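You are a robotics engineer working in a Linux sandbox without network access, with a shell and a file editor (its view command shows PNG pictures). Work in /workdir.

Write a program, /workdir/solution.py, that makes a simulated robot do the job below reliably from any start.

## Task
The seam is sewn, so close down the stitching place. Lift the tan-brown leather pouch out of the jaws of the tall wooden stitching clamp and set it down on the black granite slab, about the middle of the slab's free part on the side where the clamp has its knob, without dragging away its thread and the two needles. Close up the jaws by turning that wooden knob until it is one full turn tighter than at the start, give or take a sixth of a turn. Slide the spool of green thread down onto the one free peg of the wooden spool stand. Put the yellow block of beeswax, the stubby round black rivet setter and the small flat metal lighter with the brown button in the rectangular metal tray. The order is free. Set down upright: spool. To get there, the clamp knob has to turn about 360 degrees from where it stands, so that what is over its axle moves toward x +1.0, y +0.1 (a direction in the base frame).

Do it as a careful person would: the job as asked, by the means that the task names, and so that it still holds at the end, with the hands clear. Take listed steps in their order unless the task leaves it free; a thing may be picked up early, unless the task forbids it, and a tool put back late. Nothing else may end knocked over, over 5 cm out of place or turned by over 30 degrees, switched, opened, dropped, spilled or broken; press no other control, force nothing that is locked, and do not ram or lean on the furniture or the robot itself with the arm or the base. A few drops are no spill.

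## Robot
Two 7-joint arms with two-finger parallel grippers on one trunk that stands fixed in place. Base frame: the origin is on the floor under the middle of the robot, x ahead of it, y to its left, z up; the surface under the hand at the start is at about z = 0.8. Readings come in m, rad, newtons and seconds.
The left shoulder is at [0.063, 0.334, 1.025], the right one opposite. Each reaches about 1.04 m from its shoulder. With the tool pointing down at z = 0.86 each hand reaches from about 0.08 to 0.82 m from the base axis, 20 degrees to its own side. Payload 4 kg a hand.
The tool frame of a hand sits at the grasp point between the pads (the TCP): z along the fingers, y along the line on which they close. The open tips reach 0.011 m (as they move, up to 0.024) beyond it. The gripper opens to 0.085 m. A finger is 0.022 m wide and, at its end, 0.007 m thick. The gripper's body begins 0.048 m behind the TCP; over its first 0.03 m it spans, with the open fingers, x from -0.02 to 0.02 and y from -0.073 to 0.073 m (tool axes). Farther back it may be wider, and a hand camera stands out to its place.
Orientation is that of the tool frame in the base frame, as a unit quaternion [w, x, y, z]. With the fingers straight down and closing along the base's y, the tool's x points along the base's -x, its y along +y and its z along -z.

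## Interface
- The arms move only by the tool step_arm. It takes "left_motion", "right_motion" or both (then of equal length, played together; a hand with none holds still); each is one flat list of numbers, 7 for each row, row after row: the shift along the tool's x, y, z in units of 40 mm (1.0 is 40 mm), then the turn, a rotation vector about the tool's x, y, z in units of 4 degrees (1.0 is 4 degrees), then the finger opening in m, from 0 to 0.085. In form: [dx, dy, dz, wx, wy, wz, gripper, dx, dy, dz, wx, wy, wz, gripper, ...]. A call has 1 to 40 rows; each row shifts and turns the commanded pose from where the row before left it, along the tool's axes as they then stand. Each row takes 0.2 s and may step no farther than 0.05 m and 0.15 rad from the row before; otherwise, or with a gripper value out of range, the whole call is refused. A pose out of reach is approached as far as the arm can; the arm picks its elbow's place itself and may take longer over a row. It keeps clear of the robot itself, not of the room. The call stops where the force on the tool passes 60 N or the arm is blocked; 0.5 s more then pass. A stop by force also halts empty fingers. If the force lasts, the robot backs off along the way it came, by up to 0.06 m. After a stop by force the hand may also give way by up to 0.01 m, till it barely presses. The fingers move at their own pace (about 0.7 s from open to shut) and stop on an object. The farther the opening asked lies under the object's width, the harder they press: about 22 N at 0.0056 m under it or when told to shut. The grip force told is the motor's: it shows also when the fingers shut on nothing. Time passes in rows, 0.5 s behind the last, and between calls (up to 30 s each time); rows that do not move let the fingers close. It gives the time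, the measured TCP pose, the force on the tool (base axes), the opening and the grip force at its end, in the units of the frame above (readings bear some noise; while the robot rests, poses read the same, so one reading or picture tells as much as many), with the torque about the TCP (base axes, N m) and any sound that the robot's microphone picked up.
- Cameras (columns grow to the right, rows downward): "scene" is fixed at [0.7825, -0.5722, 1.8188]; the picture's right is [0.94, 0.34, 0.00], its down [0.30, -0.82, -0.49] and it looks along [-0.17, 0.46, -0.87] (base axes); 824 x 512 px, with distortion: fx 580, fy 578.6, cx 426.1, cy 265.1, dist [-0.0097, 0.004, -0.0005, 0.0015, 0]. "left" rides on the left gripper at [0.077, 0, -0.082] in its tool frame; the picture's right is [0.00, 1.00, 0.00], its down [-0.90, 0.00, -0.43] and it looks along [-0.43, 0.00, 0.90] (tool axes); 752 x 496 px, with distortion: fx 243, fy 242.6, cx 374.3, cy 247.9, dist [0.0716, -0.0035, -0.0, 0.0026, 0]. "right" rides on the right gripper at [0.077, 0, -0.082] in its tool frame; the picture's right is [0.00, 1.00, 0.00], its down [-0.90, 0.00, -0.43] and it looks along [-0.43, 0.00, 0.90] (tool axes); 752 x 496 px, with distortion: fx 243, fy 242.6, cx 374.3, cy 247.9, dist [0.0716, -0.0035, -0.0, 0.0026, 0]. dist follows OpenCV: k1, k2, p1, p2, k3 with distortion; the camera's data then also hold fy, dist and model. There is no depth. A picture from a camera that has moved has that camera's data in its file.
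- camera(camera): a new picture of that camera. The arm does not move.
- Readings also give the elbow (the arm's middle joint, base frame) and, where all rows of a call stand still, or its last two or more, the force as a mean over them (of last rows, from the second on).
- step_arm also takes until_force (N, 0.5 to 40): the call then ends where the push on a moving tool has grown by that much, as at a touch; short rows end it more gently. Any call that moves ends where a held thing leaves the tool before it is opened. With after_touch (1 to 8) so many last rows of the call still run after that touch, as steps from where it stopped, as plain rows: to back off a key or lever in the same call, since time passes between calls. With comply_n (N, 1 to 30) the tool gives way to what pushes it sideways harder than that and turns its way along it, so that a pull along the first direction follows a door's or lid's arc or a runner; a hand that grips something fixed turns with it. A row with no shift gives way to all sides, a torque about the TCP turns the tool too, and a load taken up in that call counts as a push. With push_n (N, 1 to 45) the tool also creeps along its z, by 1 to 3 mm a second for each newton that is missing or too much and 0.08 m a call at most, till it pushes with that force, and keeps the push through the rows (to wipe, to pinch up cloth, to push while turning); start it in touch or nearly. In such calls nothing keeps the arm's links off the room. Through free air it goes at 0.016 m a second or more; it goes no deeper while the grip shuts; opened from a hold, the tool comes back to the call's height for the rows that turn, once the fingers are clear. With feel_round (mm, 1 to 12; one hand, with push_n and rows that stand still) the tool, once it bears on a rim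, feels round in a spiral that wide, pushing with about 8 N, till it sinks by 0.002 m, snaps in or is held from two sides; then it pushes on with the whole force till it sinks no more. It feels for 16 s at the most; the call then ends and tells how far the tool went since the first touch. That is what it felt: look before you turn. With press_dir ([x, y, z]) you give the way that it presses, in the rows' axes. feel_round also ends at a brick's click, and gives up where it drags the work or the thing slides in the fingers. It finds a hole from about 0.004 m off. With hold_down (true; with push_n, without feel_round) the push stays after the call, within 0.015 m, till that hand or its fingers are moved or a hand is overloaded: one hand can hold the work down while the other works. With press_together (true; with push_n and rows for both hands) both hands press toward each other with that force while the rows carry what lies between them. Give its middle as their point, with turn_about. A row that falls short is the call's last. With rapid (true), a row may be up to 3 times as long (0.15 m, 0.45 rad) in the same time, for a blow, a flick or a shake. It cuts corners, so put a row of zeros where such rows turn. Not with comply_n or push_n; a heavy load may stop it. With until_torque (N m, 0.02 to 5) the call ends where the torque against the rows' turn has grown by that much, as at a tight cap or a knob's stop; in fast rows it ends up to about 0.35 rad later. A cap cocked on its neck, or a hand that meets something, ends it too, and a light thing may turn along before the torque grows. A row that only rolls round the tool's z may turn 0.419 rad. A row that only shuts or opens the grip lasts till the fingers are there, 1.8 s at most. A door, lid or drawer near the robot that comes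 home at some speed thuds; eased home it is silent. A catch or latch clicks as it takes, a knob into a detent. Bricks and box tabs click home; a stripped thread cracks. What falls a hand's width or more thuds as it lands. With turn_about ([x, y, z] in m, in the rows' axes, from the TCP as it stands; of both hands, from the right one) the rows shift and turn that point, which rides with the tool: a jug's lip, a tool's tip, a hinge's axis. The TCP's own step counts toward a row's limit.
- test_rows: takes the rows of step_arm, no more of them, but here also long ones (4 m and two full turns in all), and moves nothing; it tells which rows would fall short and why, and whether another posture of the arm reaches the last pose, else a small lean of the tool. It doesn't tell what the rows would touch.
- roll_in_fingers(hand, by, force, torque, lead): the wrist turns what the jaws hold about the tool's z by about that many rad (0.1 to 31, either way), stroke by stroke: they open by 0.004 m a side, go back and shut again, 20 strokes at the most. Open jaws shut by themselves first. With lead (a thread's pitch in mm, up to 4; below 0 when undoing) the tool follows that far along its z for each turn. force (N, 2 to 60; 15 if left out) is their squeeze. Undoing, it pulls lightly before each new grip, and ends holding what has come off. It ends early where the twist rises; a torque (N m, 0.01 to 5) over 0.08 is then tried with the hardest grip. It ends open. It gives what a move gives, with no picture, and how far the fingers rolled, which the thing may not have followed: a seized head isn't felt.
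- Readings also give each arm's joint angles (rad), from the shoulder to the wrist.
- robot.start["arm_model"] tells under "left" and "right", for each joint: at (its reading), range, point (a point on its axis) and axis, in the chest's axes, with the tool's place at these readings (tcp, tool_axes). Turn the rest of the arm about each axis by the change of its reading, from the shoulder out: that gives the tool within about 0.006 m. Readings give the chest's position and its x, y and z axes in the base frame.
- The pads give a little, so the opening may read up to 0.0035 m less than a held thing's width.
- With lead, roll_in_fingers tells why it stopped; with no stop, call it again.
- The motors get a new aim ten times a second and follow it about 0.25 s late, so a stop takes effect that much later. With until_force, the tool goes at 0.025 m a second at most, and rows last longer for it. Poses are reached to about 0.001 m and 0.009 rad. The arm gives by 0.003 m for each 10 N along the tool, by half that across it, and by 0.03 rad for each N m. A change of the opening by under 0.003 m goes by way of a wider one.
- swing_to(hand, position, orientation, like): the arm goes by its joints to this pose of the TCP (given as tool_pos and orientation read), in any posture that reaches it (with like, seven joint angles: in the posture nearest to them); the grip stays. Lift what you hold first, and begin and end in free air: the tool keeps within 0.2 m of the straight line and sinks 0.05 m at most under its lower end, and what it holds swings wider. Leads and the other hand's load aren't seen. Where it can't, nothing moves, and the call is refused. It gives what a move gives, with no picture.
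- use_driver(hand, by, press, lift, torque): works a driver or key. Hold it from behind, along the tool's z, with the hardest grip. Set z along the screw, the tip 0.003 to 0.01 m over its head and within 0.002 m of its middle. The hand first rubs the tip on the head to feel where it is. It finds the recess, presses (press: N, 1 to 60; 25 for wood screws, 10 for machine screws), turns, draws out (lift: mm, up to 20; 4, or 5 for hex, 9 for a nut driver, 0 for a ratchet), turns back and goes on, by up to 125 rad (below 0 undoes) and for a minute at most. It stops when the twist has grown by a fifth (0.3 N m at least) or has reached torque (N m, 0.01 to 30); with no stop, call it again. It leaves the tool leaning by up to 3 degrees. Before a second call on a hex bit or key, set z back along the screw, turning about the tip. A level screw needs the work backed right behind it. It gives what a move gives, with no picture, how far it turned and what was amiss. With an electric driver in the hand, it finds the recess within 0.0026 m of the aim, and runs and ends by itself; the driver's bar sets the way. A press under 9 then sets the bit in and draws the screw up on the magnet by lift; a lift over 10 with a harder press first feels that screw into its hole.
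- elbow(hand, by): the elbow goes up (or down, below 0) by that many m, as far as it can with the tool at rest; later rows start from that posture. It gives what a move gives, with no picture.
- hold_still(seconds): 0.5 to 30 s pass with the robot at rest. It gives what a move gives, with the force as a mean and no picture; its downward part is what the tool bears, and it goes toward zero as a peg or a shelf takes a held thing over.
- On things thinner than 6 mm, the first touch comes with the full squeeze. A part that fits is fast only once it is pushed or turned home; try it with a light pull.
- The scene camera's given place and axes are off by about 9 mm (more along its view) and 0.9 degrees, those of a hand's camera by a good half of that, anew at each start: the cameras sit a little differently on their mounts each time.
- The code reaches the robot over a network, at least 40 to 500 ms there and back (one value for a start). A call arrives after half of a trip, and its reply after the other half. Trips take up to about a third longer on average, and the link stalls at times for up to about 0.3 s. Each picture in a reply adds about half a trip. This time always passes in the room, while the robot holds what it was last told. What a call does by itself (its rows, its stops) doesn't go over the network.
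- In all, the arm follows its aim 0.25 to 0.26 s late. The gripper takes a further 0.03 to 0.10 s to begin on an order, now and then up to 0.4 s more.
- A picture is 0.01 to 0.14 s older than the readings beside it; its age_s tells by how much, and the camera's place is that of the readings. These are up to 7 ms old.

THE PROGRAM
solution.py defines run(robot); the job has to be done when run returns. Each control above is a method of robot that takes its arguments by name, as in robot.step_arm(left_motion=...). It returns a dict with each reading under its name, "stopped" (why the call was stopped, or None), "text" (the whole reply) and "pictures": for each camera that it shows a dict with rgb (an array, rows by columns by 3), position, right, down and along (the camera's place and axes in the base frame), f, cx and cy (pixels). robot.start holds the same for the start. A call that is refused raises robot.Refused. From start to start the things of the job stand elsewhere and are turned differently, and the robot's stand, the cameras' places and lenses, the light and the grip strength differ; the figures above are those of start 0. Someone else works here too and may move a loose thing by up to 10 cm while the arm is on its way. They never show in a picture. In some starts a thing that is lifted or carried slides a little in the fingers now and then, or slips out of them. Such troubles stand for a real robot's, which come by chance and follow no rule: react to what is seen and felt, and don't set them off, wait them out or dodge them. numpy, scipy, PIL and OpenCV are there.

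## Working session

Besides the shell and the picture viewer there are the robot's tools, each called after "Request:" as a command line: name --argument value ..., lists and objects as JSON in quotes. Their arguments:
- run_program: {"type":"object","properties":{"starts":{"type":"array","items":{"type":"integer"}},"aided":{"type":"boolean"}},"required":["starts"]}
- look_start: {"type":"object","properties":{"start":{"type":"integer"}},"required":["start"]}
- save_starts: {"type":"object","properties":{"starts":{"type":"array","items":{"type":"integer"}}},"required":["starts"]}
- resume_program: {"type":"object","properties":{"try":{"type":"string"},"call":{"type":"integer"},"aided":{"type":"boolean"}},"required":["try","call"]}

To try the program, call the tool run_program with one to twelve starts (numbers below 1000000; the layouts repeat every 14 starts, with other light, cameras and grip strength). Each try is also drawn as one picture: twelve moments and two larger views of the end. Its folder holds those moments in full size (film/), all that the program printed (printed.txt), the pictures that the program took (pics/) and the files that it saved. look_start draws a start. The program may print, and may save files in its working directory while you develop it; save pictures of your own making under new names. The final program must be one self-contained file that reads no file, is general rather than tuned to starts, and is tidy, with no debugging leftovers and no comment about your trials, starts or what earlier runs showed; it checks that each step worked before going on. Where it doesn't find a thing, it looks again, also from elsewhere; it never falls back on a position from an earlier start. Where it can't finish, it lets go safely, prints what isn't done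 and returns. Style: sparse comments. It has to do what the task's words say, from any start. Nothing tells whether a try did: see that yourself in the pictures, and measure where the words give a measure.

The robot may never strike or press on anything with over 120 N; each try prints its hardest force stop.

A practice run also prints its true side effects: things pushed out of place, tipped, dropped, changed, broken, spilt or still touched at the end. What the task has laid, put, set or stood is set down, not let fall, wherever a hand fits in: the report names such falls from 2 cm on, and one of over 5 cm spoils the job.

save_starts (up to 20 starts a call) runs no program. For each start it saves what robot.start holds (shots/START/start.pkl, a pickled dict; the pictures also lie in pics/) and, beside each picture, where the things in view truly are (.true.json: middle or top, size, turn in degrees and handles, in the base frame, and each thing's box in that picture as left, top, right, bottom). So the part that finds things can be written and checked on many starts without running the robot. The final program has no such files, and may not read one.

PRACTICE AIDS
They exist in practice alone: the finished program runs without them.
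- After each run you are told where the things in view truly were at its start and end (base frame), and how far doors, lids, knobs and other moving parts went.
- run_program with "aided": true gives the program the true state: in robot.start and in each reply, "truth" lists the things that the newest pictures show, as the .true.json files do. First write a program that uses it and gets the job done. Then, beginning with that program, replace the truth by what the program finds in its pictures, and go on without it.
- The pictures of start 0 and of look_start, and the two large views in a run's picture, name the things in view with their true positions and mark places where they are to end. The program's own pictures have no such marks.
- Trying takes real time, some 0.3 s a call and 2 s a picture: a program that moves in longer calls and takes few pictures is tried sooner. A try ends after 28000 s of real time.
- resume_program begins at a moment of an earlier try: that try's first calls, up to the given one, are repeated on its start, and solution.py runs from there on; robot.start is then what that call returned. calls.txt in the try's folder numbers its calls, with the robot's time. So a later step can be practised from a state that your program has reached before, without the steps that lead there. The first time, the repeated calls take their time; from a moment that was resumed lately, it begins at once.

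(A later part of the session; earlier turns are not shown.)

```bash
cd /workdir; cat runs/014_start9/dbg.txt | cut -c1-260 | head -150; ls runs/014_start9; cat runs/014_start9/calls.txt | cut -c1-200 | head -120
```

```text
## find the clamp and the slab
  tray 0.93 [-0.073  -0.0996  0.    ]
  find setter [(0.73, [0.7556, -0.013, 0.8107], 5, 0), (0.51, [0.281, -0.0696, 0.8107], -75, 0)]
  find lighter [(0.68, [0.2774, -0.069, 0.8117], -86, 0), (0.44, [0.2754, -0.0409, 0.8117], 96, 0)]
  find wax [(0.84, [0.4461, 0.2088, 0.8137], -45, 0), (0.3, [0.4585, 0.1915, 0.8137], -62, 0)]
  find spool [(0.74, [0.381, 0.5832, 0.8477], 0, 0), (0.19, [1.0824, -0.3483, 0.8477], 0, 0)]
level 0.800701013525928 knob [0.6593 0.1537 0.8807] 3.3 peg [0.351  0.1496 0.8147] tray [0.477  0.0004 0.8157]
## lay the pouch on the slab
  pouch plan left 45 42 0
    [pic 10 left]
  face [-0.36  1.    1.32]
    [pic 11 left]
  seam 0.92 [-0.      0.0007  0.    ]
  pouch plan left 45 42 0
  pouch grip 0.0037 [ 0.1 -0.9 -0.4]
  DROP pouch [0.799 0.081 1.034] 0
!! Trouble('the held thing left the tool') 
## lay the pouch on the slab
    [pic 12 left]
  find pouch [(0.02, [0.8108, 0.0726, 0.8397], 3, 0), (0.01, [0.8691, 0.0914, 0.8397], 21, 0)]
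    [pic 13 left]
    [pic 14 left]
    [pic 15 left]
    [pic 16 left]
    [pic 17 left]
    [pic 18 right]
    [pic 19 right]
    [pic 20 right]
    [pic 21 right]
    [pic 22 right]
  find pouch [(0.98, [0.6639, 0.6203, 0.8097], 7, 0), (0.91, [0.8047, 0.0719, 0.8397], 13, 0)]
    [pic 23 left]
  find pouch [(1.0, [0.806, 0.0721, 0.8397], 12, 0), (0.24, [0.8572, 0.079, 0.8397], 5, 0)]
  find setter [(0.03, [0.7316, -0.0245, 0.8107], 73, 0), (0.02, [0.7515, -0.0089, 0.8107], -174, 0)]
  take pouch left [0.7787 0.0662 0.8564] [  5. -21.   0.] 38 0.068
    [pic 24 left]
  again 0.99 [ 0.     -0.0003  0.    ] 0
  grip False [0.0007 0.0002 0.0002] 0.0408 [-0.2  0.3  1.8]
  noway left [0.8328 0.0915 0.9163] [array([ -8., -20.,   0.]), np.float64(-5.0), np.float64(-17.0)] [0.85208575 0.08352912 1.02439072] [array([-12., -38.,   0.]), np.float64(0.0), np.float64(-18.0)] [(array([0.8328, 0.0915, 0.9163]), np.float64(0.012475262665
  noway left [0.8328 0.0915 0.9163] [array([ -8., -20.,   0.]), np.float64(-5.0), np.float64(-17.0)] [0.85208575 0.08352912 1.05439072] [array([-12., -38.,   0.]), np.float64(0.0), np.float64(-18.0)] [(array([0.8328, 0.0915, 0.9163]), np.float64(0.012475262665
  noway left [0.8328 0.0915 0.9163] [array([ -8., -20.,   0.]), np.float64(-5.0), np.float64(-17.0)] [0.85208575 0.08352912 1.09439072] [array([-12., -38.,   0.]), np.float64(0.0), np.float64(-18.0)] [(array([0.8328, 0.0915, 0.9163]), np.float64(0.012475262665
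  noway left [0.8328 0.0915 0.9163] [array([ -8., -20.,   0.]), np.float64(-5.0), np.float64(-17.0)] [0.81437498 0.09087089 1.02439072] [array([ 18., -36.,   0.]), np.float64(58.0), np.float64(-30.0)] [(array([0.8328, 0.0915, 0.9163]), np.float64(0.01247526266
  noway left [0.8328 0.0915 0.9163] [array([ -8., -20.,   0.]), np.float64(-5.0), np.float64(-17.0)] [0.36804465 0.47929021 1.18      ] [array([ 0., -0.,  0.]), np.float64(0.0), np.float64(25.0)] [(array([0.8328, 0.0915, 0.9163]), np.float64(0.0124752626651420
!! Trouble('the left arm stopped: stopped in row 4 (left hand): the force on the tool passed its limit at 60 N (the readings are from after the stop); the commanded pose is now the measured one') 
## lay the pouch on the slab
!! Trouble('the left arm stopped: stopped in row 4 (left hand): the force on the tool passed its limit at 66 N (the readings are from after the stop); the commanded pose is now the measured one') 
## lay the pouch on the slab
!! Trouble('the left arm stopped: stopped in row 3 (left hand): the force on the tool passed its limit at 68 N (the readings are from after the stop); the commanded pose is now the measured one') 
## turn the knob
  noway left [0.8121 0.0921 0.9429] [array([-16., -22.,   0.]), np.float64(-11.0), np.float64(-14.0)] [0.36804465 0.47929021 1.18      ] [array([ 0., -0.,  0.]), np.float64(0.0), np.float64(25.0)] [(array([0.8121, 0.0921, 0.9429]), np.float64(-0.00360869862816
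!! Trouble('the left arm stopped: stopped in row 3 (left hand): the force on the tool passed its limit at 62 N (the readings are from after the stop); the commanded pose is now the measured one') 
## turn the knob
  noway left [0.807  0.0927 0.9427] [array([-17., -19.,   0.]), np.float64(-14.0), np.float64(-13.0)] [0.36804465 0.47929021 1.18      ] [array([ 0., -0.,  0.]), np.float64(0.0), np.float64(25.0)] [(array([0.807 , 0.0927, 0.9427]), np.float64(-0.00633161602563
!! Trouble('the left arm stopped: stopped in row 4 (left hand): the force on the tool passed its limit at 62 N (the readings are from after the stop); the commanded pose is now the measured one') 
## turn the knob
  noway left [0.7959 0.0868 0.9471] [array([-22., -16.,   0.]), np.float64(-21.0), np.float64(-11.0)] [0.36804465 0.47929021 1.18      ] [array([ 0., -0.,  0.]), np.float64(0.0), np.float64(25.0)] [(array([0.7959, 0.0868, 0.9471]), np.float64(-0.01043774789012
!! Trouble('the left arm stopped: stopped in row 4 (left hand): the force on the tool passed its limit at 62 N (the readings are from after the stop); the commanded pose is now the measured one') 
## turn the knob
!! Trouble('the left arm stopped: stopped in row 4 (left hand): the arm was blocked (hand on something outside); the commanded pose is now the measured one') 
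## put the spool on its peg
  noway left [0.7904 0.077  0.9568] [array([-31., -13.,   0.]), np.float64(-19.0), np.float64(-9.0)] [0.32658259 0.52873352 0.91220101] [array([ 0., -0.,  0.]), np.float64(9.0), np.float64(36.0)] [(array([0.7904, 0.077 , 0.9568]), np.float64(-0.015958877432280
  noway left [0.7904 0.077  0.9568] [array([-31., -13.,   0.]), np.float64(-19.0), np.float64(-9.0)] [0.33225225 0.54557481 0.90007587] [array([ 6., -8.,  0.]), np.float64(0.0), np.float64(38.0)] [(array([0.7904, 0.077 , 0.9568]), np.float64(-0.015958877432280
  noway left [0.7904 0.077  0.9568] [array([-31., -13.,   0.]), np.float64(-19.0), np.float64(-9.0)] [0.37313028 0.52209839 0.90007587] [array([10., -1.,  0.]), np.float64(59.0), np.float64(23.0)] [(array([0.7904, 0.077 , 0.9568]), np.float64(-0.01595887743228
  noway left [0.7904 0.077  0.9568] [array([-31., -13.,   0.]), np.float64(-19.0), np.float64(-9.0)] [0.31994746 0.59108028 0.90007587] [array([ -1., -10.,   0.]), np.float64(-59.0), np.float64(52.0)] [(array([0.7904, 0.077 , 0.9568]), np.float64(-0.0159588774
  noway left [0.7904 0.077  0.9568] [array([-31., -13.,   0.]), np.float64(-19.0), np.float64(-9.0)] [0.41863575 0.53440318 0.90007587] [array([ 8.,  6., -0.]), np.float64(106.0), np.float64(22.0)] [(array([0.7904, 0.077 , 0.9568]), np.float64(-0.0159588774322
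  noway left [0.7904 0.077  0.9568] [array([-31., -13.,   0.]), np.float64(-19.0), np.float64(-9.0)] [0.34342388 0.63195831 0.90007587] [array([-8., -6.,  0.]), np.float64(-106.0), np.float64(54.0)] [(array([0.7904, 0.077 , 0.9568]), np.float64(-0.015958877432
  noway left [0.7904 0.077  0.9568] [array([-31., -13.,   0.]), np.float64(-19.0), np.float64(-9.0)] [0.35320751 0.56173065 0.88734217] [array([ 15., -20.,   0.]), np.float64(0.0), np.float64(38.0)] [(array([0.7904, 0.077 , 0.9568]), np.float64(-0.015958877432
  noway left [0.7904 0.077  0.9568] [array([-31., -13.,   0.]), np.float64(-19.0), np.float64(-9.0)] [0.37652399 0.5483399  0.88734217] [array([25., -3.,  0.]), np.float64(67.0), np.float64(15.0)] [(array([0.7904, 0.077 , 0.9568]), np.float64(-0.01595887743228
!! Trouble('no place to look from') 
## put the spool on its peg
  noway left [0.7904 0.077  0.9568] [array([-31., -13.,   0.]), np.float64(-19.0), np.float64(-9.0)] [0.32658259 0.52873352 0.91220101] [array([ 0., -0.,  0.]), np.float64(9.0), np.float64(36.0)] [(array([0.7904, 0.077 , 0.9568]), np.float64(-0.015958877432280
  noway left [0.7904 0.077  0.9568] [array([-31., -13.,   0.]), np.float64(-19.0), np.float64(-9.0)] [0.33225225 0.54557481 0.90007587] [array([ 6., -8.,  0.]), np.float64(0.0), np.float64(38.0)] [(array([0.7904, 0.077 , 0.9568]), np.float64(-0.015958877432280
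  noway left [0.7904 0.077  0.9568] [array([-31., -13.,   0.]), np.float64(-19.0), np.float64(-9.0)] [0.37313028 0.52209839 0.90007587] [array([10., -1.,  0.]), np.float64(59.0), np.float64(23.0)] [(array([0.7904, 0.077 , 0.9568]), np.float64(-0.01595887743228
  noway left [0.7904 0.077  0.9568] [array([-31., -13.,   0.]), np.float64(-19.0), np.float64(-9.0)] [0.31994746 0.59108028 0.90007587] [array([ -1., -10.,   0.]), np.float64(-59.0), np.float64(52.0)] [(array([0.7904, 0.077 , 0.9568]), np.float64(-0.0159588774
  noway left [0.7904 0.077  0.9568] [array([-31., -13.,   0.]), np.float64(-19.0), np.float64(-9.0)] [0.41863575 0.53440318 0.90007587] [array([ 8.,  6., -0.]), np.float64(106.0), np.float64(22.0)] [(array([0.7904, 0.077 , 0.9568]), np.float64(-0.0159588774322
  noway left [0.7904 0.077  0.9568] [array([-31., -13.,   0.]), np.float64(-19.0), np.float64(-9.0)] [0.34342388 0.63195831 0.90007587] [array([-8., -6.,  0.]), np.float64(-106.0), np.float64(54.0)] [(array([0.7904, 0.077 , 0.9568]), np.float64(-0.015958877432
  noway left [0.7904 0.077  0.9568] [array([-31., -13.,   0.]), np.float64(-19.0), np.float64(-9.0)] [0.35320751 0.56173065 0.88734217] [array([ 15., -20.,   0.]), np.float64(0.0), np.float64(38.0)] [(array([0.7904, 0.077 , 0.9568]), np.float64(-0.015958877432
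  noway left [0.7904 0.077  0.9568] [array([-31., -13.,   0.]), np.float64(-19.0), np.float64(-9.0)] [0.37652399 0.5483399  0.88734217] [array([25., -3.,  0.]), np.float64(67.0), np.float64(15.0)] [(array([0.7904, 0.077 , 0.9568]), np.float64(-0.01595887743228
!! Trouble('no place to look from') 
## put the spool on its peg
  noway left [0.7904 0.077  0.9568] [array([-31., -13.,   0.]), np.float64(-19.0), np.float64(-9.0)] [0.32658259 0.52873352 0.91220101] [array([ 0., -0.,  0.]), np.float64(9.0), np.float64(36.0)] [(array([0.7904, 0.077 , 0.9568]), np.float64(-0.015958877432280
  noway left [0.7904 0.077  0.9568] [array([-31., -13.,   0.]), np.float64(-19.0), np.float64(-9.0)] [0.33225225 0.54557481 0.90007587] [array([ 6., -8.,  0.]), np.float64(0.0), np.float64(38.0)] [(array([0.7904, 0.077 , 0.9568]), np.float64(-0.015958877432280
  noway left [0.7904 0.077  0.9568] [array([-31., -13.,   0.]), np.float64(-19.0), np.float64(-9.0)] [0.37313028 0.52209839 0.90007587] [array([10., -1.,  0.]), np.float64(59.0), np.float64(23.0)] [(array([0.7904, 0.077 , 0.9568]), np.float64(-0.01595887743228
  noway left [0.7904 0.077  0.9568] [array([-31., -13.,   0.]), np.float64(-19.0), np.float64(-9.0)] [0.31994746 0.59108028 0.90007587] [array([ -1., -10.,   0.]), np.float64(-59.0), np.float64(52.0)] [(array([0.7904, 0.077 , 0.9568]), np.float64(-0.0159588774
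  noway left [0.7904 0.077  0.9568] [array([-31., -13.,   0.]), np.float64(-19.0), np.float64(-9.0)] [0.41863575 0.53440318 0.90007587] [array([ 8.,  6., -0.]), np.float64(106.0), np.float64(22.0)] [(array([0.7904, 0.077 , 0.9568]), np.float64(-0.0159588774322
  noway left [0.7904 0.077  0.9568] [array([-31., -13.,   0.]), np.float64(-19.0), np.float64(-9.0)] [0.34342388 0.63195831 0.90007587] [array([-8., -6.,  0.]), np.float64(-106.0), np.float64(54.0)] [(array([0.7904, 0.077 , 0.9568]), np.float64(-0.015958877432
  noway left [0.7904 0.077  0.9568] [array([-31., -13.,   0.]), np.float64(-19.0), np.float64(-9.0)] [0.35320751 0.56173065 0.88734217] [array([ 15., -20.,   0.]), np.float64(0.0), np.float64(38.0)] [(array([0.7904, 0.077 , 0.9568]), np.float64(-0.015958877432
  noway left [0.7904 0.077  0.9568] [array([-31., -13.,   0.]), np.float64(-19.0), np.float64(-9.0)] [0.37652399 0.5483399  0.88734217] [array([25., -3.,  0.]), np.float64(67.0), np.float64(15.0)] [(array([0.7904, 0.077 , 0.9568]), np.float64(-0.01595887743228
!! Trouble('no place to look from') 
## put the spool on its peg
  noway left [0.7904 0.077  0.9568] [array([-31., -13.,   0.]), np.float64(-19.0), np.float64(-9.0)] [0.32658259 0.52873352 0.91220101] [array([ 0., -0.,  0.]), np.float64(9.0), np.float64(36.0)] [(array([0.7904, 0.077 , 0.9568]), np.float64(-0.015958877432280
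  noway left [0.7904 0.077  0.9568] [array([-31., -13.,   0.]), np.float64(-19.0), np.float64(-9.0)] [0.33225225 0.54557481 0.90007587] [array([ 6., -8.,  0.]), np.float64(0.0), np.float64(38.0)] [(array([0.7904, 0.077 , 0.9568]), np.float64(-0.015958877432280
  noway left [0.7904 0.077  0.9568] [array([-31., -13.,   0.]), np.float64(-19.0), np.float64(-9.0)] [0.37313028 0.52209839 0.90007587] [array([10., -1.,  0.]), np.float64(59.0), np.float64(23.0)] [(array([0.7904, 0.077 , 0.9568]), np.float64(-0.01595887743228
  noway left [0.7904 0.077  0.9568] [array([-31., -13.,   0.]), np.float64(-19.0), np.float64(-9.0)] [0.31994746 0.59108028 0.90007587] [array([ -1., -10.,   0.]), np.float64(-59.0), np.float64(52.0)] [(array([0.7904, 0.077 , 0.9568]), np.float64(-0.0159588774
  noway left [0.7904 0.077  0.9568] [array([-31., -13.,   0.]), np.float64(-19.0), np.float64(-9.0)] [0.41863575 0.53440318 0.90007587] [array([ 8.,  6., -0.]), np.float64(106.0), np.float64(22.0)] [(array([0.7904, 0.077 , 0.9568]), np.float64(-0.0159588774322
  noway left [0.7904 0.077  0.9568] [array([-31., -13.,   0.]), np.float64(-19.0), np.float64(-9.0)] [0.34342388 0.63195831 0.90007587] [array([-8., -6.,  0.]), np.float64(-106.0), np.float64(54.0)] [(array([0.7904, 0.077 , 0.9568]), np.float64(-0.015958877432
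  noway left [0.7904 0.077  0.9568] [array([-31., -13.,   0.]), np.float64(-19.0), np.float64(-9.0)] [0.35320751 0.56173065 0.88734217] [array([ 15., -20.,   0.]), np.float64(0.0), np.float64(38.0)] [(array([0.7904, 0.077 , 0.9568]), np.float64(-0.015958877432
  noway left [0.7904 0.077  0.9568] [array([-31., -13.,   0.]), np.float64(-19.0), np.float64(-9.0)] [0.37652399 0.5483399  0.88734217] [array([25., -3.,  0.]), np.float64(67.0), np.float64(15.0)] [(array([0.7904, 0.077 , 0.9568]), np.float64(-0.01595887743228
!! Trouble('no place to look from') 
## put the wax in the tray
  noway left [0.7904 0.077  0.9568] [array([-31., -13.,   0.]), np.float64(-19.0), np.float64(-9.0)] [0.4269154  0.15032211 0.88557587] [array([10., -3.,  0.]), np.float64(106.0), np.float64(-34.0)] [(array([0.7904, 0.077 , 0.9568]), np.float64(-0.015958877432
  noway left [0.7904 0.077  0.9568] [array([-31., -13.,   0.]), np.float64(-19.0), np.float64(-9.0)] [0.46532788 0.26736189 0.88557587] [array([-10.,   3.,   0.]), np.float64(-106.0), np.float64(-2.0)] [(array([0.7904, 0.077 , 0.9568]), np.float64(-0.015958877
  noway left [0.7904 0.077  0.9568] [array([-31., -13.,   0.]), np.float64(-19.0), np.float64(-9.0)] [0.4127424  0.21979707 0.87284217] [array([ -8., -24.,   0.]), np.float64(-0.0), np.float64(-18.0)] [(array([0.7904, 0.077 , 0.9568]), np.float64(-0.0159588774
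!! Trouble('the left arm stopped: stopped in row 6 (left hand): the force on the tool passed its limit at 64 N (the readings are from after the stop); the commanded pose is now the measured one') 
## put the wax in the tray
!! Trouble('the left arm stopped: stopped in row 9 (left hand): the arm was blocked (hand on something outside); the commanded pose is now the measured one') 
## put the wax in the tray
  noway left [0.8025 0.081  0.9028] [array([-18., -10.,   0.]), np.float64(15.0), np.float64(-13.0)] [0.4269154  0.15032211 0.88557587] [array([10., -3.,  0.]), np.float64(106.0), np.float64(-34.0)] [(array([0.8025, 0.081 , 0.9028]), -0.022), (array([0.4269154
  noway left [0.8025 0.081  0.9028] [array([-18., -10.,   0.]), np.float64(15.0), np.float64(-13.0)] [0.46532788 0.26736189 0.88557587] [array([-10.,   3.,   0.]), np.float64(-106.0), np.float64(-2.0)] [(array([0.8025, 0.081 , 0.9028]), -0.022), (array([0.4653
  noway left [0.8025 0.081  0.9028] [array([-18., -10.,   0.]), np.float64(15.0), np.float64(-13.0)] [0.4127424  0.21979707 0.87284217] [array([ -8., -24.,   0.]), np.float64(-0.0), np.float64(-18.0)] [(array([0.8025, 0.081 , 0.9028]), -0.022), (array([0.41274
  noway left [0.8025 0.081  0.9028] [array([-18., -10.,   0.]), np.float64(15.0), np.float64(-13.0)] [0.41477254 0.19298571 0.87284217] [array([ 11., -22.,   0.]), np.float64(67.0), np.float64(-40.0)] [(array([0.8025, 0.081 , 0.9028]), -0.022), (array([0.41477
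  noway left [0.8025 0.081  0.9028] [array([-18., -10.,   0.]), np.float64(15.0), np.float64(-13.0)] [0.43026536 0.24019109 0.87284217] [array([-22., -11.,   0.]), np.float64(-67.0), np.float64(4.0)] [(array([0.8025, 0.081 , 0.9028]), -0.022), (array([0.430265
  noway left [0.8025 0.081  0.9028] [array([-18., -10.,   0.]), np.float64(15.0), np.float64(-13.0)] [0.43516657 0.17546276 0.87284217] [array([24., -8.,  0.]), np.float64(112.0), np.float64(-40.0)] [(array([0.8025, 0.081 , 0.9028]), -0.022), (array([0.4351665
  noway left [0.8025 0.081  0.9028] [array([-18., -10.,   0.]), np.float64(15.0), np.float64(-13.0)] [0.45707671 0.24222124 0.87284217] [array([-24.,   8.,   0.]), np.float64(-112.0), np.float64(4.0)] [(array([0.8025, 0.081 , 0.9028]), -0.022), (array([0.45707
  noway left [0.8025 0.081  0.9028] [array([-18., -10.,   0.]), np.float64(15.0), np.float64(-13.0)] [0.4113679  0.27755282 0.89770101] [array([ 0., -0.,  0.]), np.float64(-54.0), np.float64(-9.0)] [(array([0.8025, 0.081 , 0.9028]), -0.022), (array([0.4113679 
!! Trouble('no place to look from') 
## put the wax in the tray
  noway left [0.8025 0.081  0.9028] [array([-18., -10.,   0.]), np.float64(15.0), np.float64(-13.0)] [0.4269154  0.15032211 0.88557587] [array([10., -3.,  0.]), np.float64(106.0), np.float64(-34.0)] [(array([0.8025, 0.081 , 0.9028]), -0.022), (array([0.4269154
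  noway left [0.8025 0.081  0.9028] [array([-18., -10.,   0.]), np.float64(15.0), np.float64(-13.0)] [0.46532788 0.26736189 0.88557587] [array([-10.,   3.,   0.]), np.float64(-106.0), np.float64(-2.0)] [(array([0.8025, 0.081 , 0.9028]), -0.022), (array([0.4653
  noway left [0.8025 0.081  0.9028] [array([-18., -10.,   0.]), np.float64(15.0), np.float64(-13.0)] [0.4127424  0.21979707 0.87284217] [array([ -8., -24.,   0.]), np.float64(-0.0), np.float64(-18.0)] [(array([0.8025, 0.081 , 0.9028]), -0.022), (array([0.41274
  noway left [0.8025 0.081  0.9028] [array([-18., -10.,   0.]), np.float64(15.0), np.float64(-13.0)] [0.41477254 0.19298571 0.87284217] [array([ 11., -22.,   0.]), np.float64(67.0), np.float64(-40.0)] [(array([0.8025, 0.081 , 0.9028]), -0.022), (array([0.41477
  noway left [0.8025 0.081  0.9028] [array([-18., -10.,   0.]), np.float64(15.0), np.float64(-13.0)] [0.43026536 0.24019109 0.87284217] [array([-22., -11.,   0.]), np.float64(-67.0), np.float64(4.0)] [(array([0.8025, 0.081 , 0.9028]), -0.022), (array([0.430265
  noway left [0.8025 0.081  0.9028] [array([-18., -10.,   0.]), np.float64(15.0), np.float64(-13.0)] [0.43516657 0.17546276 0.87284217] [array([24., -8.,  0.]), np.float64(112.0), np.float64(-40.0)] [(array([0.8025, 0.081 , 0.9028]), -0.022), (array([0.4351665
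  noway left [0.8025 0.081  0.9028] [array([-18., -10.,   0.]), np.float64(15.0), np.float64(-13.0)] [0.45707671 0.24222124 0.87284217] [array([-24.,   8.,   0.]), np.float64(-112.0), np.float64(4.0)] [(array([0.8025, 0.081 , 0.9028]), -0.022), (array([0.45707
  noway left [0.8025 0.081  0.9028] [array([-18., -10.,   0.]), np.float64(15.0), np.float64(-13.0)] [0.4113679  0.27755282 0.89770101] [array([ 0., -0.,  0.]), np.float64(-54.0), np.float64(-9.0)] [(array([0.8025, 0.081 , 0.9028]), -0.022), (array([0.4113679 
!! Trouble('no place to look from') 
## put the lighter in the tray
  noway left [0.8025 0.081  0.9028] [array([-18., -10.,   0.]), np.float64(15.0), np.float64(-13.0)] [0.27204559 0.00776536 0.89520101] [array([ 0., -0.,  0.]), np.float64(-29.0), np.float64(-57.0)] [(array([0.8025, 0.081 , 0.9028]), -0.022), (array([0.2720455
  noway left [0.8025 0.081  0.9028] [array([-18., -10.,   0.]), np.float64(15.0), np.float64(-13.0)] [ 0.24826196 -0.01479714  0.88307587] [array([-9., -5.,  0.]), np.float64(0.0), np.float64(-62.0)] [(array([0.8025, 0.081 , 0.9028]), -0.022), (array([ 0.24826
!! Trouble('the left arm stopped: stopped in row 2 (left hand): the force on the tool passed its limit at 60 N (the readings are from after the stop); the commanded pose is now the measured one') 
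## put the lighter in the tray
!! Trouble('the left arm stopped: stopped in row 5 (left hand): the force on the tool passed its limit at 60 N (the readings are from after the stop); the commanded pose is now the measured one') 
## put the lighter in the tray
!! Trouble('the left arm stopped: stopped in row 4 (left hand): the force on the tool passed its limit at 60 N (the readings are from after the stop); the commanded pose is now the measured one') 
## put the lighter in the tray
!! Trouble('the left arm stopped: stopped in row 4 (left hand): the force on the tool passed its limit at 69 N (the readings are from after the stop); the commanded pose is now the measured one') 
## put the setter in the tray
    [pic 25 right]
  find setter [(0.75, [0.7553, -0.0134, 0.8107], 5, 0), (0.35, [0.7339, -0.0158, 0.8107], 186, 0)]
  roll right 22 [ 0.0005  0.0006 -0.0012] [ 0.7 -1.   0.3]
  rolled [ 0.0009 -0.0077 -0.0014] [-0.3  0.4  2.1]
    [pic 26 right]
  find setter [(0.73, [0.7556, -0.0173, 0.8107], 5, 0), (0.37, [0.7342, -0.0195, 0.8107], 186, 0)]
  roll right 15 [-0.0007 -0.0002 -0.0013] [ 0.1 -0.2  1.2]
  rolled [ 0.0007 -0.0157 -0.0017] [0.2 0.  2.4]
    [pic 27 right]
  find setter [(0.73, [0.7566, -0.0249, 0.8107], 5, 0), (0.37, [0.7356, -0.0275, 0.8107], -171, 0)]
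  roll right 15 [ 0.0004 -0.0005 -0.0014] [ 0.3 -0.6  0.8]
  rolled [ 0.0025 -0.0225 -0.0017] [-0.4 -1.4  1.8]
    [pic 28 right]
calls.txt
dbg.txt
film
film.png
looks.pkl
pics
printed.txt
solution.py
1 8.8 s swing_to
2 16.4 s swing_to
3 19.0 s step_arm
4 19.1 s camera
5 22.4 s step_arm
6 22.5 s camera
7 26.5 s step_arm
8 26.6 s camera
9 30.7 s step_arm
10 30.8 s camera
11 34.7 s step_arm
12 34.8 s camera
13 38.1 s step_arm
14 42.6 s step_arm
15 42.7 s camera
16 46.0 s step_arm
17 46.0 s camera
18 50.1 s step_arm
19 50.2 s camera
20 54.3 s step_arm
21 54.4 s camera
22 58.2 s step_arm
23 58.3 s camera
24 61.6 s step_arm
25 92.8 s step_arm
26 97.0 s step_arm
27 97.0 s camera
28 99.3 s step_arm
29 99.4 s camera
30 100.6 s step_arm
31 101.8 s step_arm
32 103.0 s step_arm
33 104.2 s step_arm
34 107.9 s step_arm
35 108.9 s step_arm
36 109.9 s step_arm
37 114.7 s step_arm
38 115.7 s step_arm
39 118.1 s step_arm
40 120.0 s step_arm
41 121.8 s step_arm
42 123.9 s step_arm
43 124.9 s step_arm
44 126.9 s step_arm
45 129.4 s step_arm
46 129.4 s camera
47 137.3 s step_arm
48 139.9 s step_arm
49 139.9 s camera
50 143.2 s step_arm
51 143.3 s camera
52 147.4 s step_arm
53 147.4 s camera
54 151.6 s step_arm
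55 151.6 s camera
56 155.5 s step_arm
57 155.6 s camera
58 158.8 s step_arm
59 161.4 s step_arm
60 161.5 s camera
61 164.8 s step_arm
62 164.9 s camera
63 168.9 s step_arm
64 169.0 s camera
65 173.1 s step_arm
66 173.2 s camera
67 177.0 s step_arm
68 177.1 s camera
69 180.4 s step_arm
70 191.5 s step_arm
71 191.6 s camera
72 194.5 s step_arm
73 195.9 s step_arm
74 197.1 s step_arm
75 197.2 s camera
76 199.9 s step_arm
77 201.6 s step_arm
78 203.1 s step_arm
79 205.6 s step_arm
80 209.2 s step_arm
81 210.2 s step_arm
82 212.1 s step_arm
83 243.3 s step_arm
84 244.8 s step_arm
85 246.0 s step_arm
86 246.8 s step_arm
87 257.4 s step_arm
88 258.2 s step_arm
89 265.6 s step_arm
90 266.4 s step_arm
91 274.2 s step_arm
92 275.0 s step_arm
93 277.0 s step_arm
94 278.4 s step_arm
95 309.9 s step_arm
96 318.0 s step_arm
97 349.9 s step_arm
98 353.4 s step_arm
99 355.6 s step_arm
100 357.4 s step_arm
101 369.5 s step_arm
102 370.9 s step_arm
103 372.4 s swing_to
104 377.4 s step_arm
105 377.5 s camera
106 381.6 s step_arm
107 383.6 s step_arm
108 384.8 s step_arm
109 387.7 s step_arm
110 389.5 s step_arm
111 391.1 s step_arm
112 392.0 s step_arm
113 393.2 s step_arm
114 395.5 s step_arm
115 395.6 s camera
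116 399.2 s step_arm
117 401.4 s step_arm
118 404.3 s step_arm
119 406.9 s step_arm
120 408.4 s step_arm
```

```bash
cd /workdir; cat src/45_looks.py src/50_bench.py
```

```text
BLACK, STEEL, YELLOW = (-1.3, -0.1, -0.15), (-0.3, -0.1, -0.3), (-0.4, 0.42, 1.45)
WHITE, HOLE, GREEN = (-0.05, -0.12, -0.08), (-1.0, -0.05, 0.1), (-1.0, -0.7, -0.1)
WOOD, LEATHER = (-0.55, 0.45, 0.45), (-0.4, 1.15, 1.5)
PEGS = 0.06 * (np.arange(6) - 2.5)


def black(light, red, yellow):
    return (light < -0.55) & (abs(red + 0.08) < 0.28) & (abs(yellow + 0.35) < 0.7)


def grey(light, red, yellow):
    return (red < 0.03) & (red > -0.45) & (yellow < -0.03) & (yellow > -0.7)


def drab(light, red, yellow):
    return (abs(red) < 0.35) & (abs(yellow + 0.1) < 0.5)


def wooden(light, red, yellow):
    return (light < -0.2) & (light > -1.1) & (red > 0.12) & (red < 0.7) & (yellow > 0.1) & (yellow < 0.9)


def waxen(light, red, yellow):
    return (yellow > 0.9) & (red < 0.45 * yellow)


def white(light, red, yellow):
    return (light > -0.6) & (red < 0.03)


def bare(light, red, yellow):
    return (light > -0.3) & (abs(red) < 0.2) & (abs(yellow) < 0.3)


def green(light, red, yellow):
    return (red < -0.3) & (light < -0.4)


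def tanned(light, red, yellow):
    return (red > 0.7) & (yellow > 0.8)


SLAB = Pattern(0.275, 0.005, np.pi, 0, black, (plate(0.304, 0.455, 0.008), BLACK))
FOOT = Pattern(0.107, 0.003, np.pi, 1, wooden, (plate(0.127, 0.169), WOOD))
BOARD = Pattern(0.194, 0.004, np.pi, 1, None, (plate(0.38, 0.07, 0.003), WOOD))
TRAY = Pattern(0.078, 0.003, np.pi, 1, grey, (plate(0.125, 0.085, 0.009), BLACK))
FLANGE = Pattern(0.021, 0.0015, 0, 0.7, white, (disc(0.041), (0.2, -0.12, -0.08)), (disc(0.0125), HOLE))
WAX = Pattern(0.03, 0.003, np.pi, 0, waxen, (plate(0.05, 0.03, 0.003), YELLOW))
WAX_EDGE = Pattern(0.027, 0.003, np.pi, 0, waxen, (plate(0.05, 0.018, 0.003), YELLOW))
WAX_END = Pattern(0.018, 0.002, np.pi, 0, waxen, (plate(0.03, 0.018, 0.003), YELLOW))
LIGHTERS = {side: Pattern(0.025, 0.0017, 2 * np.pi, 0.7, drab, (plate(0.041, 0.0145), STEEL),
                          (plate(0.013, 0.0145, at=(-0.014, 0)), BLACK), (plate(0.008, 0.009, at=(0.0167, 0.0065 * side)), BLACK))
            for side in (1, -1)}
SETTER = Pattern(0.025, 0.002, 2 * np.pi, 0.4, black, (plate(0.044, 0.012), BLACK), (plate(0.025, 0.0195, at=(-0.0105, 0)), BLACK))
BARREL = Pattern(0.031, 0.002, np.pi, 0.4, None, (plate(0.047, 0.041), WHITE), (plate(0.039, 0.041), (0, 0, 0)), (plate(0.039, 0.036), GREEN))
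FLAT_POUCH = Pattern(0.06, 0.003, np.pi, 1, tanned, (plate(0.107, 0.052, 0.003), LEATHER))
STAR = Pattern(0.031, 0.0012, 72 * DEG, 1, None, (star, WOOD), (disc(0.0205), BLACK))
SEAM = Pattern(0.05, 0.001, 2 * np.pi, 1, None, (bent_strip, WOOD))

# One way for a loose thing to lie: its pattern and that pattern's height, the score that counts as found, its size and its grips.
Rest = namedtuple("Rest", "pattern plane least size grips")
Grip = namedtuple("Grip", "width turn along across cost tilts", defaults=(0, 0, 0, 0, (0, 12, 22, 32)))
TOPPLED = Rest(BARREL, 0.022, 0.5, (0.047, 0.041, 0.041), [Grip(0.04, tilts=(-35, -28))])
# The first is the usual way; the others are looked for only after a fall.
RESTS = {
    "setter": [Rest(SETTER, 0.01, 0.6, (0.044, 0.0195, 0.0195),
                    [Grip(0.0195, along=-0.007)] + [Grip(0.044, 90, across=k, cost=1) for k in (0, 0.004, -0.004)])],
    "lighter": [Rest(pattern, 0.011, 0.5, (0.042, 0.02, 0.013), [Grip(0.0145, along=-0.004), Grip(0.042, 90, across=-0.003 * side, cost=9)])
                for side, pattern in LIGHTERS.items()],
    "wax": [Rest(WAX, 0.013, 0.55, (0.05, 0.03, 0.018), [Grip(0.03), Grip(0.05, 90, cost=3)]),
            Rest(WAX_EDGE, 0.025, 0.55, (0.05, 0.018, 0.03), [Grip(0.018), Grip(0.05, 90, cost=3)]),
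            Rest(WAX_END, 0.045, 0.55, (0.03, 0.018, 0.05), [Grip(0.018), Grip(0.03, 90)])],
    "spool": [Rest(FLANGE, 0.047, 0.58, (0.041, 0.041, 0.047), [Grip(0.041, turn) for turn in range(0, 180, 15)]), TOPPLED],
    "pouch": [Rest(FLAT_POUCH, 0.009, 0.5, (0.108, 0.052, 0.012), [Grip(0.052, along=k, cost=10 * abs(k)) for k in (0, 0.02, -0.02)])],
}
def standing(match, size, floor):
    return Solid(at_height(match.p, floor + size[2] / 2), size, rot(UP * match.angle))


class Bench:
    """What is known of the things on the bench."""

    def __init__(self):
        self.level = self.slab = self.clamp = self.stand = self.tray = None
        self.free_peg = None
        self.loose, self.rests = {}, {}
        self.stowed, self.fallen = {}, set()

    def middle(self, height):
        return np.array([0.55, 0.1, self.level + height])

    def fill_in(self, views):
        """Find whatever is not known yet."""
        if self.slab is None:
            self.find_slab(views)
        if self.slab and self.clamp is None:
            self.find_clamp(views)
        if self.stand is None:
            self.find_stand(views)
        if self.tray is None:
            self.find_tray(views)

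    def find_slab(self, views):
        match = SLAB.find(views, self.middle(0.03) + [0.25, 0, 0], 0.45)[0]
        if match.score > 0.4:
            self.slab = standing(match, (0.304, 0.455, 0.03), self.level)

    def refine_slab(self, view):
        match = SLAB.find([view], self.slab.centre + UP * 0.015, 0.004, self.slab.yaw)[0]
        if apart(match.p, self.slab.centre) < 0.008:
            self.slab = standing(match, self.slab.half * 2, self.level)

    def find_clamp(self, views):
        """The clamp stands by the slab and leans over it; its own frame has its origin in the knob."""
        views = [view.without([self.slab]) for view in views]
        for match in FOOT.find(views, at_height(self.slab.centre, self.level + 0.017), 0.36, count=6):
            ahead = bearing(self.slab.centre - match.p)
            if match.score > 0.25 and self.slab.distance(match.p) < 0.13 and abs(wrap(match.angle - ahead, np.pi)) < 0.7:
                axes = rot(UP * (ahead + wrap(match.angle - ahead, np.pi)))
                self.clamp = Solid(match.p + axes @ [0.0955, -0.0505, 0.063], (0.064, 0.028, 0.064), axes)
                return

    def find_stand(self, views):
        match = BOARD.find(views, self.middle(0.014), 0.55)[0]
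        stand = standing(match, (0.38, 0.07, 0.014), self.level)
        tops = [stand.centre + stand.axes @ [along, 0, 0.054] for along in PEGS]
        free = [i for i, top in enumerate(tops) if FLANGE.find(views, top, 0.004)[0].score < 0.45]
        if match.score > 0.55 and len(free) <= 1:
            self.stand, self.free_peg = stand, free[0] if free else None

    def peg(self, i):
        """Where a peg stands on the board."""
        return self.stand.centre + self.stand.axes @ [PEGS[i], 0, 0.007]

    def refine_stand(self, view):
        """Set the stand's place by the spools next to the free peg."""
        others = sorted(range(len(PEGS)), key=lambda i: abs(i - self.free_peg))[1:3]
        tops = [self.peg(i) + UP * 0.047 for i in others]
        shifts = [match.p - top for top in tops for match in FLANGE.find([view], top, 0.006) if match.score > 0.5]
        if shifts:
            self.stand.centre += np.mean(shifts, axis=0)
        return bool(shifts)

    def find_tray(self, views, reach=None):
        """Find the tray anywhere, or again within reach of where it was."""
        origin = self.tray.centre + UP * 0.015 if reach else self.middle(0.03)
        match = TRAY.find(views, origin, reach or 0.6)[0]
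        print('  tray', round(match.score, 2), (match.p - origin).round(4))  # DEBUG
        found = match.score > (0.4 if reach and apart(match.p, origin) < 0.008 else 0.6)
        if found:
            before = self.tray.yaw if self.tray else bearing(match.p - [0.06, -0.33, 0]) - np.pi / 2
            self.tray = standing(match._replace(angle=before + wrap(match.angle - before, np.pi)), (0.13, 0.09, 0.03), self.level)
        return found

    def ways_to_lie(self, name):
        return RESTS[name] if name in self.fallen else RESTS[name][:1]

    def find_stowed(self, name, view):
        """Tells whether a thing is seen inside the tray, and notes where it lies there."""
        tray, floor, laid = self.tray, self.level + 0.004, self.stowed.get(name)
        others = [solid for other, solid in self.stowed.items() if other != name]
        for rest in self.ways_to_lie(name):
            for match in rest.pattern.outlined().find([view], at_height(tray.centre, floor + rest.plane), 0.055, count=4):
                solid = standing(match, rest.size, floor).seen_from(tray.centre, tray.axes)
                least = rest.least + (-0.08 if laid and apart(laid.centre, solid.centre) < 0.012 else 0.05)
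                inside = (abs(solid.centre[:2]) < tray.half[:2] - 0.007).all()
                print('  in tray', name, round(match.score, 2), solid.centre[:2].round(3))  # DEBUG
                if match.score > least and inside and all(other.distance(solid.centre) > 0 for other in others):
                    self.stowed[name] = solid
                    self.loose.pop(name, None)
                    return True
        return False

    def floor_at(self, p):
        """The height of what a thing would lie on at this place."""
        beneath = filter(None, [self.slab, self.stand, self.clamp and self.foot()])
        return max([self.level] + [solid.top for solid in beneath if solid.distance(at_height(p, solid.centre[2])) < 0])

    def hiding(self, name, floor):
        """The known things that might be taken for a loose one on this floor."""
        known = [self.slab if floor < self.level + 0.02 else None, self.tray] + self.stand_parts()[1:]
        return list(filter(None, known)) + [solid for other, solid in self.loose.items() if other != name]

    def find_loose(self, name, views, near=None, reach=0.6):
        found = []
        for floor in (self.level, self.slab.top)[:1 + (name in self.fallen)]:
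            masked = [view.without(self.hiding(name, floor)) for view in views]
            for rest in self.ways_to_lie(name):
                pattern = rest.pattern if floor == self.level else rest.pattern.outlined()
                for match in pattern.find(masked, at_height(self.middle(0) if near is None else near, floor + rest.plane), reach, count=3):
                    rise = self.floor_at(match.p) - floor
                    if 0 < rise < 0.02:
                        match = pattern.outlined().find(masked, match.p + UP * rise, 0.012)[0]
                    if 0 <= rise < 0.02:
                        found.append((match.score - rest.least, match, rest))
        print('  find', name, [(round(m.score, 2), m.p.round(4).tolist(), round(m.angle / DEG), RESTS[name].index(r)) for _, m, r in sorted(found, key=lambda f: -f[0])[:2]])  # DEBUG
        for margin, match, rest in sorted(found, key=lambda f: -f[0]):
            if margin > 0 and self.is_the(name, match, rest, views):
                self.loose[name], self.rests[name] = standing(match, rest.size, match.p[2] - rest.plane), rest
                return True
        return False

    def is_the(self, name, match, rest, views):
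        """Tell a thing from others of its kind: the pouch by its place, the spool by its thread."""
        if name == "pouch":
            return self.slab.distance(match.p) < 0.1
        if rest is TOPPLED:
            return green(*tones_at(views, match.p[None] + UP * 0.015)[0])
        return name != "spool" or len(views) == 1 or any(
            green(*view.tone_at(match.p + unit(at_height(view.p - match.p, 0)) * 0.017 - np.outer([0.022, 0.028, 0.034], UP)))
            for view in views)

    def stand_parts(self):
        if self.stand is None:
            return []
        return [self.stand] + [self.stand.part((along, 0, 0.031), (0.01, 0.01, 0.048) if i == self.free_peg else (0.041, 0.041, 0.048))
                               for i, along in enumerate(PEGS)]

    def foot(self):
        return self.clamp.part((-0.0955, 0.0505, -0.0715), (0.127, 0.169, 0.017))

    def clamp_parts(self):
        if self.clamp is None:
            return []
        jaws = self.clamp.part((0.04, 0.048, 0.055), (0.34, 0.072, 0.055))
        jaws.axes = jaws.axes @ rot([0, -45 * DEG, 0])
        return [self.clamp, jaws, self.foot(), self.clamp.part((-0.065, 0.048, -0.045), (0.08, 0.135, 0.06)),
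                self.clamp.part((0.145, 0.044, 0.172), (0.11, 0.045, 0.07))]

    def room_in_tray(self, points):
        """How far points, given in the tray's frame, are from its walls and from what lies in it."""
        room = np.where(points[..., 2] < 0.018, -plate(0.124, 0.084, 0.007)(points[..., 0], points[..., 1]), 1)
        return functools.reduce(np.minimum, (solid.distance(points) for solid in self.stowed.values()), room)

    def solids(self, but=None):
        loose = [solid for name, solid in self.loose.items() if name != but]
        return list(filter(None, [self.slab, self.tray])) + self.clamp_parts() + self.stand_parts() + loose
```

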